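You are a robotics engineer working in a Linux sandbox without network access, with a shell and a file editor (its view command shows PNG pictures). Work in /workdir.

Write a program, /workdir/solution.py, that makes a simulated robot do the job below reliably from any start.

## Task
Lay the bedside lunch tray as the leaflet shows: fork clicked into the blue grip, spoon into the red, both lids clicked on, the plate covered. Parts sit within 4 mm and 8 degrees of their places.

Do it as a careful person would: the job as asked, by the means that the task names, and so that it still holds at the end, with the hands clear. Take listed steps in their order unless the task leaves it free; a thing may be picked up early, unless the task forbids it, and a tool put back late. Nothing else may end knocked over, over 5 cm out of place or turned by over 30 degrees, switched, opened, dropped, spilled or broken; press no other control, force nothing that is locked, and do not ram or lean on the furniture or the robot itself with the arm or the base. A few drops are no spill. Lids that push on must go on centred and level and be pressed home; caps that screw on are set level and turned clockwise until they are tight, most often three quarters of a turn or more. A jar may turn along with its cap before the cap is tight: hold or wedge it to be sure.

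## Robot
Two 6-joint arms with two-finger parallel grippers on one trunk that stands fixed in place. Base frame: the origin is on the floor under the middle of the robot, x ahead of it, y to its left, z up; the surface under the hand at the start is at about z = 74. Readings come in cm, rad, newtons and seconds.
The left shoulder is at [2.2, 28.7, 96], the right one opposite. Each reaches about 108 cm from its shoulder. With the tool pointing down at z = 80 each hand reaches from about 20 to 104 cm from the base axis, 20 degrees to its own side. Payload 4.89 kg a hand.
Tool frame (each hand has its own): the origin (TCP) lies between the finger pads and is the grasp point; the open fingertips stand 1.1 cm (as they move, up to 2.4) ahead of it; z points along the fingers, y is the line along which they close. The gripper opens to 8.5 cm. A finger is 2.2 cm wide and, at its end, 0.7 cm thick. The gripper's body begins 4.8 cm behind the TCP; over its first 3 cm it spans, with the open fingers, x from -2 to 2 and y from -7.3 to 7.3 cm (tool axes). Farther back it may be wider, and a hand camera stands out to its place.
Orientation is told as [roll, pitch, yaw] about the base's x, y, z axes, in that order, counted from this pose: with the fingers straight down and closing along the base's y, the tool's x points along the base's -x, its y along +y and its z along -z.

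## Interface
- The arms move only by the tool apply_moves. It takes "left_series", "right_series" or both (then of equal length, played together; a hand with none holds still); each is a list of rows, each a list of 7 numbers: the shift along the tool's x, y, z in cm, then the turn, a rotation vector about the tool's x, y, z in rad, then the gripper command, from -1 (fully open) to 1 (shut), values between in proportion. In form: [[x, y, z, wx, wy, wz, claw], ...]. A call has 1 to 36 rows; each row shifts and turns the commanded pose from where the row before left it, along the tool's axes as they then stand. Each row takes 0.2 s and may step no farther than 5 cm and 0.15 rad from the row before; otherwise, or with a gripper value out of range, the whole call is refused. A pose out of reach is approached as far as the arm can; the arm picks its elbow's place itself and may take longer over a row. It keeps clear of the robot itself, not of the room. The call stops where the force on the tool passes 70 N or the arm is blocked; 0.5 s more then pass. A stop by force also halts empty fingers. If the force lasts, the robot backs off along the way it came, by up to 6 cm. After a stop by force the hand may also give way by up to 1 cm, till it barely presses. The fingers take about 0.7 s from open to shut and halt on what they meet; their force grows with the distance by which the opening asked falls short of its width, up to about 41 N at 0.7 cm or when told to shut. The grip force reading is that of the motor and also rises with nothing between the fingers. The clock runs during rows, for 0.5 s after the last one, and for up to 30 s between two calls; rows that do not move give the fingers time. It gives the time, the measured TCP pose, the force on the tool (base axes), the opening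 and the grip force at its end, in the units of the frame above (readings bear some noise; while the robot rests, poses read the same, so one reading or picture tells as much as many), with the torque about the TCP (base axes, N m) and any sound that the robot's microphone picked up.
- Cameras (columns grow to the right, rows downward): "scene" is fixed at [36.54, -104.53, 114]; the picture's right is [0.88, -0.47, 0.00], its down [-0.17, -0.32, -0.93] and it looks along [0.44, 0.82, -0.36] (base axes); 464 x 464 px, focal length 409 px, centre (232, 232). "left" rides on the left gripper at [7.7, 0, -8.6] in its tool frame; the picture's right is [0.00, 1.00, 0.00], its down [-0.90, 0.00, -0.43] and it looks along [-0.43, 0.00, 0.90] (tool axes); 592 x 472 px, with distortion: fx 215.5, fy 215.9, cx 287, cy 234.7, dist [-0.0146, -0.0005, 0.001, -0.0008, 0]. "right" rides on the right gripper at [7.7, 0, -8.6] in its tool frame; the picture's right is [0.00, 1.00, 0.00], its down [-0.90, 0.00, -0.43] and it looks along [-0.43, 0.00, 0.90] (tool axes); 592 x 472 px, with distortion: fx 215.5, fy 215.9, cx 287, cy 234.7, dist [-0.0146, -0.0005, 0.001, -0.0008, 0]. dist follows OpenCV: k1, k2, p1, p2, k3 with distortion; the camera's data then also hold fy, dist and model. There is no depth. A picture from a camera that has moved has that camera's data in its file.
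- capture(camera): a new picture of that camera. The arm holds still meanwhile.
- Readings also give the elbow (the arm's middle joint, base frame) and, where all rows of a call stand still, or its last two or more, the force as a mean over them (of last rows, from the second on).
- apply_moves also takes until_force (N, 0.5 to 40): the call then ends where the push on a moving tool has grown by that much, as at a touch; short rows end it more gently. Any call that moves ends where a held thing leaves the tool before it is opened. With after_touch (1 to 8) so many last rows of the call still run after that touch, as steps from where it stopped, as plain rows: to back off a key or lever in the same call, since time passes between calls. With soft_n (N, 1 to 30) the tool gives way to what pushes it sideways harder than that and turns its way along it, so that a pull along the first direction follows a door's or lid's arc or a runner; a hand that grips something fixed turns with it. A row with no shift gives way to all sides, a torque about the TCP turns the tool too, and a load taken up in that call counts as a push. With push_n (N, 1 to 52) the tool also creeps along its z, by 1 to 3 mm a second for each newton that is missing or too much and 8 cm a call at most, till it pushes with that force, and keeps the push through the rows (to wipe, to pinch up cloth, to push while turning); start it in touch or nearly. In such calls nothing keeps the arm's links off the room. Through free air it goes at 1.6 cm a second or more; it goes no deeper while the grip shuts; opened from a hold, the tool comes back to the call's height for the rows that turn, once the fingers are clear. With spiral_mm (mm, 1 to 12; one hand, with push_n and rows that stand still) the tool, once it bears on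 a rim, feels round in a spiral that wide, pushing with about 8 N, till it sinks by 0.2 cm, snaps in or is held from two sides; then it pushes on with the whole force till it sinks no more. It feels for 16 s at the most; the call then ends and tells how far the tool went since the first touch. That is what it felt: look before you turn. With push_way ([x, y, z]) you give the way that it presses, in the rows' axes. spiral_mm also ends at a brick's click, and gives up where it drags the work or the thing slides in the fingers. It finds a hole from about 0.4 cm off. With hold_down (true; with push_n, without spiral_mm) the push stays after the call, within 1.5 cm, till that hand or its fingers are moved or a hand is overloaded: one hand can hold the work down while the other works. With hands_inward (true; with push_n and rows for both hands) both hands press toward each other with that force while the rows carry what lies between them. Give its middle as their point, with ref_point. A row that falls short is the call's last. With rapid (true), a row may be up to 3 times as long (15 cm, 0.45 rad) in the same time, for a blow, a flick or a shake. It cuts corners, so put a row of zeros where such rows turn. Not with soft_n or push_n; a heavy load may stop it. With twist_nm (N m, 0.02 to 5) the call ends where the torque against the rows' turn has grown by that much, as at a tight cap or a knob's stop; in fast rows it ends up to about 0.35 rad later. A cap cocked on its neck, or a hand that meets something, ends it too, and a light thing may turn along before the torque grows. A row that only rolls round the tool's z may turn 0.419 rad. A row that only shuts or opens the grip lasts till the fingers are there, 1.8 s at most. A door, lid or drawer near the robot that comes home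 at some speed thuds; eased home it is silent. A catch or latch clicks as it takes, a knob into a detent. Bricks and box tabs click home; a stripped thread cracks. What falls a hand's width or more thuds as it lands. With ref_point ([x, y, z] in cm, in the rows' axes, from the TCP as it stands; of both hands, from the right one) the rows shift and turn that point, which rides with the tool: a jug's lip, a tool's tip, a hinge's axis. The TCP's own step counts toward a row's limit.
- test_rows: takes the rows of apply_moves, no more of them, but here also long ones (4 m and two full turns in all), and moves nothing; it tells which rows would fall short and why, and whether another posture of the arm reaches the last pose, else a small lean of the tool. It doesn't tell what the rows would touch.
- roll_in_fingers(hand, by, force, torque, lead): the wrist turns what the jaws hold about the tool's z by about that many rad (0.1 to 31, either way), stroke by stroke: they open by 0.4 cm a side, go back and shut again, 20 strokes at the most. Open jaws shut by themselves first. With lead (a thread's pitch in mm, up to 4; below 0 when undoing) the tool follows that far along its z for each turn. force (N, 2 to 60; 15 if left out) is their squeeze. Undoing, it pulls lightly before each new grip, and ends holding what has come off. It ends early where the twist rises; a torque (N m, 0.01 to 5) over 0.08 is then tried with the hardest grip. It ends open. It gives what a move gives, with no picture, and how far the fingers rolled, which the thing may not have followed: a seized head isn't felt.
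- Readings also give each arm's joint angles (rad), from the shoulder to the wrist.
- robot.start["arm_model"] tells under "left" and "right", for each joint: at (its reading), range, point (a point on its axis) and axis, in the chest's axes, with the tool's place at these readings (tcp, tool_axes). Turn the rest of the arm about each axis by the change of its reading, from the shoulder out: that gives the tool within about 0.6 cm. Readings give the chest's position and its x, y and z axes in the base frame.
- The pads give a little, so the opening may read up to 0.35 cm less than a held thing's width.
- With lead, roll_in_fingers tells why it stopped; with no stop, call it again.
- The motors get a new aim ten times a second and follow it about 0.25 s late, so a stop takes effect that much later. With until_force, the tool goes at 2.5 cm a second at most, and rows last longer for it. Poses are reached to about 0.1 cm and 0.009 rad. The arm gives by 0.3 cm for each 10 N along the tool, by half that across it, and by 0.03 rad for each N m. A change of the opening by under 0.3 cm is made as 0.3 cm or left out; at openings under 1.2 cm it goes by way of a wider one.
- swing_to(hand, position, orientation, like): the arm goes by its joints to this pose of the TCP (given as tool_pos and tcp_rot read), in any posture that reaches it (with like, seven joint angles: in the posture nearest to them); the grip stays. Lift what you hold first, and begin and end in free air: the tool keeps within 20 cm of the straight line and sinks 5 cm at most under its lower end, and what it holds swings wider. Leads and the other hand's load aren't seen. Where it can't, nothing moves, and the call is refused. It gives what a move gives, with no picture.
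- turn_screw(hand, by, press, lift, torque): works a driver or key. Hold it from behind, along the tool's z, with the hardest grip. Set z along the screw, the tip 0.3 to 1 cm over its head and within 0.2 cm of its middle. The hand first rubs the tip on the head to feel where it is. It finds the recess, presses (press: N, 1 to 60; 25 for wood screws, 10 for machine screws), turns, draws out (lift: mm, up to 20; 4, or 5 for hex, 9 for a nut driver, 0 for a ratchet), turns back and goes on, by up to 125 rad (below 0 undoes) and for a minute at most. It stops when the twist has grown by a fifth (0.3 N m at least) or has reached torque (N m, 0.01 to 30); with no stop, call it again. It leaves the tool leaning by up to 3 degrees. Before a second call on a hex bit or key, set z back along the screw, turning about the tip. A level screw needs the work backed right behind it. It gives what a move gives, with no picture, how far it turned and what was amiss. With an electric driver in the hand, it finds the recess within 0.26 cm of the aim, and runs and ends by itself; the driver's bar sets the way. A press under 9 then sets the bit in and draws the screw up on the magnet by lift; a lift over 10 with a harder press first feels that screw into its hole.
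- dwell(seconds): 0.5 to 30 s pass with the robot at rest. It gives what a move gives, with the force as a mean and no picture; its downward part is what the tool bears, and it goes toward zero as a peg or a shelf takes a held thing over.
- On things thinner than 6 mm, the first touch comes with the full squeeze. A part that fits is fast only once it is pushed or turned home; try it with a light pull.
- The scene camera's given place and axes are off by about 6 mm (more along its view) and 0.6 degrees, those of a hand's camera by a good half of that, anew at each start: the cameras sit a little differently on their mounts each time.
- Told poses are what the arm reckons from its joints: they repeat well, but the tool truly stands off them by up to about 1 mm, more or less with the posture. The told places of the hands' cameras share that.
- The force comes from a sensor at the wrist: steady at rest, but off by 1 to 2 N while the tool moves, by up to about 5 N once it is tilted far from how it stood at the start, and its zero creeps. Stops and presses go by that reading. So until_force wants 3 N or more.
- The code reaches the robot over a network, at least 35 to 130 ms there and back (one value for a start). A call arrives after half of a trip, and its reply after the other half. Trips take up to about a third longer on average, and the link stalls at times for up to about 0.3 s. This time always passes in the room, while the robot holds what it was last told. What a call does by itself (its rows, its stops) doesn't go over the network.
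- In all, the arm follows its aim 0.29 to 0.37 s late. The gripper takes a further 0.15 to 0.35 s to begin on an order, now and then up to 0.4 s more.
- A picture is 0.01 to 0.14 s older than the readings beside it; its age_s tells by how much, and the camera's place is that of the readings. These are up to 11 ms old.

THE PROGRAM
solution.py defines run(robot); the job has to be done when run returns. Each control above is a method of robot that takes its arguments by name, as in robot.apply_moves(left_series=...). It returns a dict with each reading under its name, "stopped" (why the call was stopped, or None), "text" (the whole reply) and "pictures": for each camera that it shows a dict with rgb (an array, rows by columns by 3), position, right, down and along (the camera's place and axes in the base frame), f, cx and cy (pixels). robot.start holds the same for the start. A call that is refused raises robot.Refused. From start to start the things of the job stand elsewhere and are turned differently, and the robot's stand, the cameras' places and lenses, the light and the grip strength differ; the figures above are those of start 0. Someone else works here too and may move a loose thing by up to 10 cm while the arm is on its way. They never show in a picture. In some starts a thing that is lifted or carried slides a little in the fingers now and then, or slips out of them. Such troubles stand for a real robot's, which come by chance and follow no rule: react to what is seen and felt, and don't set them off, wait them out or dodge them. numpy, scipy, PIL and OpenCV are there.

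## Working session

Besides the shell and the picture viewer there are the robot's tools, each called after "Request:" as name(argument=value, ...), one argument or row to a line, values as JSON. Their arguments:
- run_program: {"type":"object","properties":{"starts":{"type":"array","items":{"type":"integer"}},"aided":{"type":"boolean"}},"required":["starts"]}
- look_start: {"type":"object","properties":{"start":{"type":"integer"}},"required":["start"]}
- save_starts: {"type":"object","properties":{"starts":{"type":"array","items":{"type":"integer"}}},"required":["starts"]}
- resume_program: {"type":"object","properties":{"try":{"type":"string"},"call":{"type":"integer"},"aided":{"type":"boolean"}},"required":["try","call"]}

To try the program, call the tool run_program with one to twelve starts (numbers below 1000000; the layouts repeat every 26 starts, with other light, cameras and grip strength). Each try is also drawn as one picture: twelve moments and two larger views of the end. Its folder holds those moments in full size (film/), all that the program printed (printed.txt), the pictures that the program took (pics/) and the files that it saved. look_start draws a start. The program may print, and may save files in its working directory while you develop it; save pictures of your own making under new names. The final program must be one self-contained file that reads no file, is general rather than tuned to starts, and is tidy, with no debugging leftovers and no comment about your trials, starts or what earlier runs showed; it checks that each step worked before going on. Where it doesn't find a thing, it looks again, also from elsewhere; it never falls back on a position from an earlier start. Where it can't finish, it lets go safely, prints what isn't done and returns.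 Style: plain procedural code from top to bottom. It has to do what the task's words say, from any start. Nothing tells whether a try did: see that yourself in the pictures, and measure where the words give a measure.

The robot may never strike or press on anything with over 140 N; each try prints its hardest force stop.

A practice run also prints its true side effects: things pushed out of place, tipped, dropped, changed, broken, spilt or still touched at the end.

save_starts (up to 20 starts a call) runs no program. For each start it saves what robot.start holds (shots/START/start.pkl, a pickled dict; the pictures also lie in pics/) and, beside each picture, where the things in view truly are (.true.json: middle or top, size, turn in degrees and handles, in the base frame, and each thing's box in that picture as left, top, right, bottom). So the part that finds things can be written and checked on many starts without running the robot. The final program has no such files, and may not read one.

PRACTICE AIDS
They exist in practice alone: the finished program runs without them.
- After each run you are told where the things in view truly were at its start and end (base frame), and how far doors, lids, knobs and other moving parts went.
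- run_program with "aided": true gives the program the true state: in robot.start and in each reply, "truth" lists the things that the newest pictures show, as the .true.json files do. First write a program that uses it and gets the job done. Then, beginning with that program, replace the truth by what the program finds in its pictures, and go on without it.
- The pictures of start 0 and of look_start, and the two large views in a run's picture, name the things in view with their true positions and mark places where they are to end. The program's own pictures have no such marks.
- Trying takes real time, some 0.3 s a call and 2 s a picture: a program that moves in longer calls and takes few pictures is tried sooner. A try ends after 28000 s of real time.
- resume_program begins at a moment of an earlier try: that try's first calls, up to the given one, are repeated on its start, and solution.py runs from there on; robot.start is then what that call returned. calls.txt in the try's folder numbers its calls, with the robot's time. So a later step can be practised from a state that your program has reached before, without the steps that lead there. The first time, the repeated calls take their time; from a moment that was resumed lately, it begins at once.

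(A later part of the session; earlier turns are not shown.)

```bash
cd /workdir; wc -l src/*.py dev/*.py; cat src/a_model.py
```

```text
  180 src/a_model.py
  185 src/b_plan.py
   92 src/c_move.py
  311 src/d_see.py
   38 dev/base0.py
   51 dev/base1.py
   24 dev/colstat.py
   20 dev/fake.py
   60 dev/fit0.py
   31 dev/fit1.py
   49 dev/fitfing.py
   36 dev/geo.py
   31 dev/layouts.py
   23 dev/lib.py
   19 dev/meas.py
   22 dev/plantest.py
   12 dev/t_cal.py
   23 dev/t_find.py
   26 dev/tw.py
   22 dev/view.py
 1255 total
"""Lay the bedside lunch tray in the order of its leaflet.

Lengths are in cm and poses are 4 x 4 matrices in the base frame. A part's own
frame has z up and its origin under its middle; the tray's x points to the
diner's right and its y away from the diner. A step that goes wrong raises
RuntimeError, and is then tried again from what the cameras show.
"""
import cv2
import numpy as np
from scipy.ndimage import gaussian_filter1d
from scipy.optimize import least_squares
from scipy.spatial.transform import Rotation

TABLE = 74.0
SIDE = {"left": 1, "right": -1}
OTHER = {"left": "right", "right": "left"}
inv = np.linalg.inv
norm = np.linalg.norm

STATE = {}  # the robot, its newest reading, the jaw commands and camera mounts
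WORLD = {}  # name -> pose of every thing that has been found
HELD = {}  # hand -> (name, pose of that part in the tool frame)


# ------------------------------------------------------------------- poses

def pose(x=0.0, y=0.0, z=0.0, yaw=0.0, pitch=0.0, roll=0.0):
    """Make a pose from a position and angles in degrees."""
    result = np.eye(4)
    result[:3, :3] = Rotation.from_euler("xyz", [roll, pitch, yaw], degrees=True).as_matrix()
    result[:3, 3] = x, y, z
    return result


def twist(vector):
    """Make a pose from a shift and a rotation vector."""
    result = pose(*vector[:3])
    result[:3, :3] = Rotation.from_rotvec(vector[3:]).as_matrix()
    return result


def untwist(frame):
    return np.r_[frame[:3, 3], Rotation.from_matrix(frame[:3, :3]).as_rotvec()]


def place(frames, points):
    """Carry points from one frame, or from each of many, into the base frame."""
    return points @ np.swapaxes(frames[..., :3, :3], -1, -2) + frames[..., None, :3, 3]


def heading(frame):
    return np.degrees(np.arctan2(frame[1, 0], frame[0, 0]))


def distance(first, second):
    return norm(first[:3, 3] - second[:3, 3])


DOWN = pose(pitch=180)


# ------------------------------------------------------------------ shapes

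def ring(radius, z, x=0.0, y=0.0):
    angle = np.linspace(0, 2 * np.pi, 49)
    return np.c_[x + radius * np.cos(angle), y + radius * np.sin(angle), np.full(49, z)]


def turned(*profile, x=0.0, y=0.0):
    """Points on a round solid, given as (radius, height) pairs."""
    return np.concatenate([ring(radius, z, x, y) for radius, z in profile])


def block(xs, ys, zs, end=None):
    """Points that fill a box; it tapers if another rectangle ends it."""
    def spread(span):
        return np.linspace(*span, int(abs(span[1] - span[0])) + 2)
    a, b, c = (grid.ravel() for grid in np.meshgrid(spread(xs), spread(ys), spread(zs)))
    if end is not None:
        share = (c - zs[0]) / (zs[1] - zs[0])
        a = a + share * (end[0][0] + (a - xs[0]) * np.diff(end[0]) / np.diff(xs) - a)
        b = b + share * (end[1][0] + (b - ys[0]) * np.diff(end[1]) / np.diff(ys) - b)
    return np.c_[a, b, c]


FLOOR = 0.7
RINGS = {"plate": (-10.5, -4.0, 6.33), "bowl": (14.6, -8.0, 3.34), "holder": (12.5, 7.8, 3.24),
         "pot": (1.2, 9.8, 2.58), "cup": (-6.2, 9.8, 1.98)}
CRADLES = {"blue grip": 1.8, "red grip": 6.6}
LEAN = pose(roll=-27)
GRIP = [turned((1.4, 0), (1.4, 10))]
HANDLE = block((-0.52, 0.52), (-6.6, 1.6), (0, 0.25))

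# Every thing is a list of convex pieces. Cutlery has its origin where it is held.
SOLIDS = {
    "tray": [block((-20, 20), (-14, 14), (0, FLOOR)), block((-18, -11), (9.2, 10.4), (0, 1.6))]
    + [block((-20, 20), (14 * s, 13.3 * s), (0, 1.63)) for s in (1, -1)]
    + [block((20 * s, 19.3 * s), (-14, 14), (0, 1.63)) for s in (1, -1)]
    + [block((x + 1.45 * s, x + 1.8 * s), (y - 0.3, y + 0.3), (0, 2.9))
       for x in CRADLES.values() for s in (1, -1) for y in (-4, -12)],
    "leaflet": [place(LEAN, block((-21, 21), (0, 0.5), (z, z + 2))) for z in range(0, 30, 2)],
    "rest": [block((-4.2, 4.2), (-5.35, 4.3), (0, 0.6)), block((-4.2, 4.2), (-5.2, -4.3), (0, 1.4))],
    "stand": [block((-3.8, 3.8), (-2, 2), (0, 0.8)), block((-3.4, 3.4), (-0.7, 0.7), (0.8, 2))],
    "blue grip": GRIP,
    "red grip": GRIP,
    "fork": [HANDLE, np.r_[block((-0.52, 0.52), (1.5, 1.6), (0, 0.25)),
                           block((-1.27, 1.27), (2.9, 4.0), (0, 0.25))],
             block((-1.22, 1.22), (4.0, 7.2), (0.2, 0.5))],
    "spoon": [HANDLE, turned((1.65, 0.3), (0.8, -0.2)) * [1, 1.58, 1] + [0, 4.0, 0]],
    "pot": [turned((2.2, 0), (2.6, 4.4))],
    "cup": [turned((1.6, 0), (2.0, 3.0))],
    "card": [block((-3, 3), (-0.2, 0.2), (0, 5))],
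    "plate": [turned((8.1, 0.4), (8.3, 3.2))],
    "cover": [turned((8.8, 0), (8.8, 1.1), (8.0, 2.0), (1.2, 3.1)), turned((1.15, 3.1), (1.45, 5.5))],
    "bowl": [turned((3.0, 0), (4.2, 1.6), (4.2, 4.7))],
    "bowl lid": [turned((4.55, 0), (4.55, 1.1)), turned((1.05, 1.1), (1.25, 3.0))],
    "holder": [turned((2.9, 0), (2.9, 5.0))]
    + [block((3.0 * s, 6.1 * s), (-0.4, 0.4), (1.5, 4.8)) for s in (1, -1)],
    "beaker": [turned((2.45, 0), (2.45, 9.2))],
    "spout lid": [turned((2.8, 0), (2.8, 1.3)), turned((0.9, 1.3), (0.7, 3.4), y=-1.4)],
}

# How each part is taken; the jaws close along y after a turn by one of the spins.
# width: between the pads; squeeze: opening asked; gap: opening on the way in;
# out, height: where the pads meet the part; depth: how far the tips reach past that;
# floor: lowest height for a fingertip; lean: most tilt of the tool against the part;
# period: turn that leaves the part looking the same.
ALL_ROUND = range(0, 360, 10)
GRASP_KEYS = "width", "squeeze", "gap", "out", "height", "depth", "floor", "lean", "period", "spins"
GRASPS = {name: dict(zip(GRASP_KEYS, row)) for name, row in {
    "blue grip": (2.8, 0.0, 3.9, 0.0, 5.2, 0.8, 0.0, 110, 10, ALL_ROUND),
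    "red grip": (2.8, 0.0, 3.9, 0.0, 5.2, 0.8, 0.0, 110, 10, ALL_ROUND),
    "fork": (1.0, 0.0, 3.0, 0.0, 0.1, 0.55, -0.6, 10, 360, (90,)),
    "spoon": (1.0, 0.0, 3.0, 0.0, 0.1, 0.55, -0.6, 10, 360, (90,)),
    "pot": (5.05, 4.7, 7.0, 0.0, 4.0, 2.0, 1.6, 50, 10, ALL_ROUND),
    "cup": (3.85, 3.5, 5.8, 0.0, 2.7, 1.5, 1.0, 50, 10, ALL_ROUND),
    "card": (6.0, 5.65, 7.6, 0.0, 3.5, 1.3, 1.7, 50, 360, (90, 270)),
    "plate": (0.5, 0.0, 2.4, 8.1, 2.6, 1.4, 1.2, 20, 360, ALL_ROUND),
    "cover": (2.9, 0.0, 5.2, 0.0, 5.1, 1.6, 3.4, 40, 10, ALL_ROUND),
    "bowl": (0.45, 0.0, 2.4, 4.0, 4.3, 1.3, 3.0, 40, 10, ALL_ROUND),
    "bowl lid": (2.5, 0.0, 4.8, 0.0, 2.7, 1.3, 1.35, 50, 10, ALL_ROUND),
    "holder": (5.8, 0.0, 7.6, 0.0, 3.6, 1.4, 1.6, 50, 180, (0, 180)),
    "beaker": (4.9, 0.0, 6.8, 0.0, 7.6, 1.5, 5.4, 50, 10, ALL_ROUND),
    "spout lid": (5.6, 0.0, 7.4, 0.0, 1.0, 0.75, 0.25, 20, 360, ALL_ROUND),
}.items()}

# The leaflet's steps in order: part -> (what it goes on, its pose there).
STEPS = {
    "blue grip": ("tray", pose(CRADLES["blue grip"], -13.1, 2.6, roll=-90)),
    "red grip": ("tray", pose(CRADLES["red grip"], -13.1, 2.6, roll=-90)),
    "fork": ("blue grip", pose(0, 0.12, 11.6, roll=90)),
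    "spoon": ("red grip", pose(0, 0.12, 11.6, roll=90)),
    "pot": ("tray", pose(*RINGS["pot"][:2], FLOOR)),
    "cup": ("tray", pose(*RINGS["cup"][:2], FLOOR)),
    "card": ("tray", pose(-14.5, 9.8, FLOOR)),
    "plate": ("tray", pose(*RINGS["plate"][:2], FLOOR)),
    "cover": ("plate", pose(z=2.4)),
    "bowl": ("tray", pose(*RINGS["bowl"][:2], FLOOR)),
    "bowl lid": ("bowl", pose(z=4.2)),
    "holder": ("tray", pose(*RINGS["holder"][:2], FLOOR)),
    "beaker": ("holder", pose(z=0.4)),
    "spout lid": ("beaker", pose(z=8.4)),
}


def tip_ahead(width):
    """How far the fingertips stand ahead of the TCP at this opening."""
    return np.sqrt(5.7 ** 2 - (width / 2 - 0.6) ** 2) - 3.3


def hand_pieces(width):
    """The gripper in its tool frame: two fingers, two linkages, body, cable block, camera."""
    half, tip = width / 2, tip_ahead(width)
    finger = np.r_[block((-1.1, 1.1), (half, half + 0.7), (tip, tip - 4.15)),
                   block((-0.7, 0.7), (half + 0.7, half + 1.15), (tip - 1.2, tip - 4.15))]
    linkage = block((-1.4, 1.4), (half + 0.2, half + 3.0), (tip - 4.15, -8.5), ((-2, 2), (1.0, 7.2)))
    body = np.r_[block((-2, 2), (-2.4, 2.4), (-4.8, -8.5)), turned((3.9, -8.8), (3.9, -13))[::3]]
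    return [finger, finger * [1, -1, 1], linkage, linkage * [1, -1, 1], body,
            block((-5.6, -3), (-2.2, 2.2), (-7.5, -12.6)), block((6.3, 8.4), (-2.2, 2.2), (-7.8, -11.6), ((4.0, 10.2), (-2.2, 2.2)))]
```

```bash
cd /workdir; cat src/b_plan.py src/c_move.py
```

```text
# ---------------------------------------------------------------- planning

CELL, CORNER, CELLS = 0.2, np.array([20.0, -90.0]), np.array([620, 900])
MARGINS = np.array([0.0, 0.05, 0.2, 0.6, 1.0, 1.6, 2.4])
BALL = np.array([p for p in np.ndindex(3, 3, 3) if p != (1, 1, 1)]) - 1.0
BALL /= norm(BALL, axis=1, keepdims=True)


def tool(hand):
    """The measured pose of a hand's TCP."""
    reading = STATE["reading"]
    return pose(*reading[hand + "_tool_pos"], *np.degrees(reading[hand + "_tcp_rot"])[::-1]) @ DOWN


def opening(hand):
    return STATE["reading"][hand + "_grip_width"]


def arm(hand, tools):
    """Solve the arm for many tool poses: points along its links, spare reach and wrist roll."""
    side, base = SIDE[hand], STATE["shoulder"][hand]
    ahead = tools[:, :3, 2]
    wrist = tools[:, :3, 3] - 24.22 * ahead
    x, y = (wrist - base)[:, :2].T
    azimuth = np.arctan2(y, x) + side * np.arcsin(np.minimum(13.4 / np.hypot(x, y), 1))
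    out = np.c_[np.cos(azimuth), np.sin(azimuth), 0 * azimuth]
    across = np.cross([0, 0, 1], out)
    axis = np.cross(ahead, across)
    bend = norm(axis, axis=1)
    axis /= bend[:, None] + 1e-9
    knuckle = wrist - 10 * axis
    far, high = ((knuckle - base) * out).sum(1), knuckle[:, 2] - base[2]
    span = np.hypot(far, high)
    rise = np.arctan2(high, far) + np.arccos(np.clip((42.5 ** 2 + span ** 2 - 39.2 ** 2) / (85 * span), -1, 1))
    elbow = base + 42.5 * (np.cos(rise)[:, None] * out + np.sin(rise)[:, None] * [0, 0, 1])
    links = [wrist + k * ahead for k in (-3, 4, 9)] + [knuckle + k * axis for k in (-3, 5)]
    links += [knuckle + side * k * across for k in (6, 13)]
    links += [knuckle + side * 12.7 * across + k * (elbow - knuckle - side * 12.7 * across)
              for k in (0.15, 0.3, 0.45, 0.6, 0.8, 1.0)]
    roll = np.degrees(np.arctan2((axis * tools[:, :3, 1]).sum(1), -(axis * tools[:, :3, 0]).sum(1)))
    spare = np.where((bend > 0.4) & (far > 22) & (np.abs(roll) < 168), 81.7 - span, -1.0)
    return np.stack(links, 1), spare, roll


def arm_pieces(hand, frame):
    """A whole arm as convex pieces, with room for the robot's own collision check."""
    links = arm(hand, frame[None])[0][0]
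    pieces = [place(frame, piece) for piece in hand_pieces(opening(hand))]
    return ([(piece[:, None] + 1.5 * BALL).reshape(-1, 3) for piece in pieces]
            + [centre + 8.0 * BALL for centre in links])


def relief(hand, skip=(), extra=()):
    """Height maps of all that stands in this hand's way, widened by each of the margins."""
    pieces = [place(frame, piece) for name, frame in WORLD.items() if name not in skip
              for piece in SOLIDS[name]]
    pieces += arm_pieces(OTHER[hand], tool(OTHER[hand])) + list(extra)
    heights = np.full(CELLS, TABLE, np.float32)
    for piece in sorted(pieces, key=lambda points: points[:, 2].max()):
        cells = np.round((piece[:, 1::-1] - CORNER[::-1]) / CELL).astype(np.int32)
        cv2.fillConvexPoly(heights, cv2.convexHull(cells), float(piece[:, 2].max()))
    sizes = 2 * np.round(MARGINS[1:] / CELL).astype(int) + 1
    return np.stack([cv2.dilate(heights, cv2.getStructuringElement(cv2.MORPH_ELLIPSE, (size, size)))
                     for size in sizes])


def headroom(maps, points):
    """Least height of each set of points over each of the maps."""
    cells = np.clip(np.round((points[..., :2] - CORNER) / CELL).astype(int), 0, CELLS - 1)
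    return (points[..., 2] - maps[:, cells[..., 0], cells[..., 1]]).min(-1)


def arm_points(links):
    return (links[:, :, None] + 5.0 * BALL[BALL[:, 2] <= 0]).reshape(len(links), -1, 3)


def strain(hand, tools, width, maps):
    """Cost of standing at each tool pose; infinite if out of reach or touching anything."""
    links, spare, roll = arm(hand, tools)
    cost = np.full(len(tools), np.inf)
    ok = (spare > 0.6) & (tools[:, 2, 2] < -0.4)
    if ok.any():
        pieces = hand_pieces(width)
        fingers, body, limb = (
            MARGINS[(headroom(maps, points) > least).sum(0)] for points, least in (
                (place(tools[ok], np.concatenate(pieces[:2])), 0.1),
                (place(tools[ok], np.concatenate(pieces[2:])), 0.35), (arm_points(links[ok]), 1.5)))
        cost[ok] = np.where((fingers > 0) & (body > 0.5) & (limb > 1.5),
                            0.8 / (fingers + 0.1) + 1.5 / (body + 0.05) + 1.5 / spare[ok]
                            + 0.5 * (roll[ok] / 150) ** 4, np.inf)
    return cost


def backed_off(tools, share=1.0):
    """The pose from which the hand looks at its target and starts its approach."""
    return pose(z=4.0 * share) @ tools @ pose(z=-3.5 * share)


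def approach_strain(hand, tools, width, maps):
    cost = strain(hand, tools, width, maps)
    for share in (0.4, 1.0):
        ok = np.isfinite(cost)
        cost[ok] += 0.2 * strain(hand, backed_off(tools[ok], share), width, maps)
    return cost


def blend(start, end, shares, winding=0):
    """Poses between two poses. The turn about the vertical is taken apart, so loads stay level."""
    x, y, z, w = Rotation.from_matrix(end[:3, :3] @ start[:3, :3].T).as_quat()
    turn = (np.degrees(2 * np.arctan2(z, w)) + 180) % 360 - 180 + 360 * winding
    tip = Rotation.from_matrix((pose(yaw=-turn) @ end)[:3, :3] @ start[:3, :3].T).as_rotvec()
    frames = np.tile(np.eye(4), (len(shares), 1, 1))
    turns = Rotation.from_rotvec(np.outer(shares, [0, 0, np.radians(turn)]))
    frames[:, :3, :3] = (turns * Rotation.from_rotvec(np.outer(shares, tip))).as_matrix() @ start[:3, :3]
    frames[:, :3, 3] = start[:3, 3] + np.outer(shares, end[:3, 3] - start[:3, 3])
    return frames


def route(hand, start, end, width, maps, load=()):
    """Poses that lead up, across and down again, clear of everything; None if there is no way."""
    cloud = np.concatenate(hand_pieces(width) + list(load))
    shares = np.linspace(0, 1, 41)
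    homeward = np.r_[(STATE["shoulder"][hand] - (start[:3, 3] + end[:3, 3]) / 2)[:2], 0]
    best, best_cost = None, np.inf
    for winding in (0, 1, -1):
        for bow in (0, 6, 14, 24):
            frames = blend(start, end, shares, winding)
            frames[:, :3, 3] += bow * np.outer(np.sin(np.pi * shares) ** 2, homeward / norm(homeward)) ** 1
            links, _, roll = arm(hand, frames)
            if np.abs(np.diff(roll)).max() > 90:
                continue
            points = np.concatenate([place(frames, cloud), arm_points(links)], 1)
            needed = frames[:, 2, 3] + 1.8 - headroom(maps[-2:-1], points)[0]
            frames[:, 2, 3] = np.maximum(frames[:, 2, 3], needed.max())
            path = np.concatenate([start[None], frames, end[None]])
            cost = norm(np.diff(path[:, :3, 3], axis=0) * [1, 1, 3], axis=1).sum()
            if cost < best_cost and arm(hand, frames)[1].min() > 0.3:
                best, best_cost = path, cost
            if best is not None and needed.max() < TABLE + 22:
                return best
    return best


def grasp_pose(spec, spin, lean, out):
    """Tool pose, in the part's frame, that puts the pads on the part."""
    slant = np.radians(min(abs(lean), 80))
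    depth = min(spec["depth"], (spec["height"] - spec["floor"] - 1.1 * np.sin(slant)) / np.cos(slant))
    return (pose(yaw=spin) @ pose(0, out, spec["height"], pitch=lean) @ DOWN
            @ pose(z=depth - tip_ahead(spec["width"])))


def plan(name, goal, hands=("left", "right")):
    """Choose a hand and a grasp that suit both ends of a transfer.

    Gives (hand, grasp in the part's frame, turn of the part at the goal), or None.
    """
    spec = GRASPS[name]
    options = np.array([(spin, lean, out) for spin in spec["spins"]
                        for lean in range(-spec["lean"], spec["lean"] + 1, 10)
                        for out in {spec["out"], -spec["out"]}])
    grasps = np.array([grasp_pose(spec, *option) for option in options])
    spins, leans, outs = options.T
    turns = spins[None] - spins[:, None]
    alike = (turns % spec["period"] == 0) & (leans == leans[:, None]) & (outs == outs[:, None])
    takes, puts = WORLD[name] @ grasps, goal @ grasps
    swing = np.arccos(np.clip(takes[:, :3, 1] @ puts[:, :3, 1].T, -1, 1))
    choices = []
    for hand in hands:
        maps = relief(hand, skip=[name])
        here = approach_strain(hand, takes, spec["gap"], maps)
        there = approach_strain(hand, puts, spec["width"] + 0.8, maps)
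        here += 4 * (1 + takes[:, 2, 2]) + 2 * np.maximum(takes[:, 2, 0], 0)
        there += 4 * (1 + puts[:, 2, 2]) + 4 * np.abs(puts[:, 2, 1])
        costs = np.where(alike, here[:, None] + there + 0.15 * swing, np.inf)
        for take in np.argsort(costs.min(1))[:12]:
            if np.isfinite(costs[take].min()):
                choices.append((costs[take].min(), hand, take, costs[take].argmin(), maps))
    for cost, hand, take, put, maps in sorted(choices, key=lambda choice: choice[0]):
        load = [place(inv(grasps[take]), piece) for piece in SOLIDS[name]]
        if route(hand, takes[take], puts[put], spec["width"], maps, load) is not None:
            STATE["debug"] = (round(cost, 1), hand, options[take].tolist(), options[put][0])
            return hand, grasps[take], pose(yaw=turns[take, put])
    return None


# ------------------------------------------------------------------ motion

def send(hand, rows, **options):
    """Play rows of (shift, turn) on one hand and keep the reading."""
    series = [[float(value) for value in row] + [STATE["claw"][hand]] for row in rows]
    STATE["reading"] = STATE["robot"].apply_moves(**{hand + "_series": series}, **options)
    for holder, (name, in_tool) in HELD.items():
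        WORLD[name] = tool(holder) @ in_tool
    return STATE["reading"]["stopped"]


def follow(hand, path, step=3.5, **options):
    """Move through the poses of a path, in rows of at most step cm; give the reason of a stop."""
    legs = np.array([untwist(inv(a) @ b) for a, b in zip(path, path[1:])])
    marks = np.r_[0, np.cumsum(np.maximum(norm(legs[:, :3], axis=1) / step,
                                          norm(legs[:, 3:], axis=1) / 0.12) + 1e-6)]
    frames = []
    for mark in np.linspace(0, marks[-1], int(marks[-1]) + 2):
        leg = min(np.searchsorted(marks, mark, "right"), len(legs)) - 1
        frames.append(path[leg] @ twist(legs[leg] * (mark - marks[leg]) / (marks[leg + 1] - marks[leg])))
    rows = [untwist(inv(a) @ b) for a, b in zip(frames, frames[1:])]
    if not options:
        rows.append(np.zeros(6))
    for first in range(0, len(rows), 36):
        stopped = send(hand, rows[first:first + 36], **options)
        if stopped:
            return stopped
    return None


def move(hand, end, step=2.0, **options):
    return follow(hand, [tool(hand), end], step, **options)


def settle(hand, end):
    """Move to a pose through free air and work off what the arm falls short of it."""
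    for _ in range(4):
        error = untwist(inv(tool(hand)) @ end)
        if norm(error[:3]) < 0.035 and norm(error[3:]) < 0.006:
            return
        if move(hand, end):
            raise RuntimeError("the %s hand was stopped" % hand)
    if distance(tool(hand), end) > 0.5:
        raise RuntimeError("the %s hand does not get to its place" % hand)


def travel(hand, end):
    """Go to a pose over whatever stands between."""
    name, in_tool = HELD.get(hand, (None, None))
    load = [place(in_tool, piece) for piece in SOLIDS.get(name, ())]
    path = route(hand, tool(hand), end, opening(hand), relief(hand, skip=[name]), load)
    if path is None:
        raise RuntimeError("no free way for the %s hand" % hand)
    if follow(hand, path, 2.5 if name else 4.0) or distance(tool(hand), end) > 3:
        raise RuntimeError("the %s hand was stopped on its way" % hand)


def jaws(hand, width):
    """Ask for an opening and wait till the fingers stand."""
    claw = float(np.clip(1 - width / 4.25, -1, 1))
    if claw != STATE["claw"][hand]:
        STATE["claw"][hand] = claw
        send(hand, np.zeros((2, 6)))


def park(hand):
    """Take a hand to its own side, high and out of the other's way."""
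    end = pose(46, 50 * SIDE[hand], 103) @ DOWN
    if distance(tool(hand), end) > 2:
        travel(hand, end)


def begin(robot):
    for table in (STATE, WORLD, HELD):
        table.clear()
    start = robot.start
    STATE.update(robot=robot, reading=start, claw={}, shoulder={}, mount={})
    for hand in SIDE:
        STATE["claw"][hand] = -1.0
        STATE["mount"][hand] = np.eye(4)
        STATE["shoulder"][hand] = np.add(start["chest position"], start["arm_model"][hand]["point"][0])


CAMERA = np.array([[0, -0.9027, -0.4303, 7.685], [1, 0, 0, 0], [0, -0.4303, 0.9027, -8.566], [0, 0, 0, 1]])


def viewpoint(target, away, yaw, lean):
    """Tool pose whose camera has the target in the free part of its picture, that far away."""
    sight = CAMERA[:3, 3] + away * np.array([-0.14, 0, 0.99])
    return pose(*target, yaw, lean) @ DOWN @ pose(*-sight)
```

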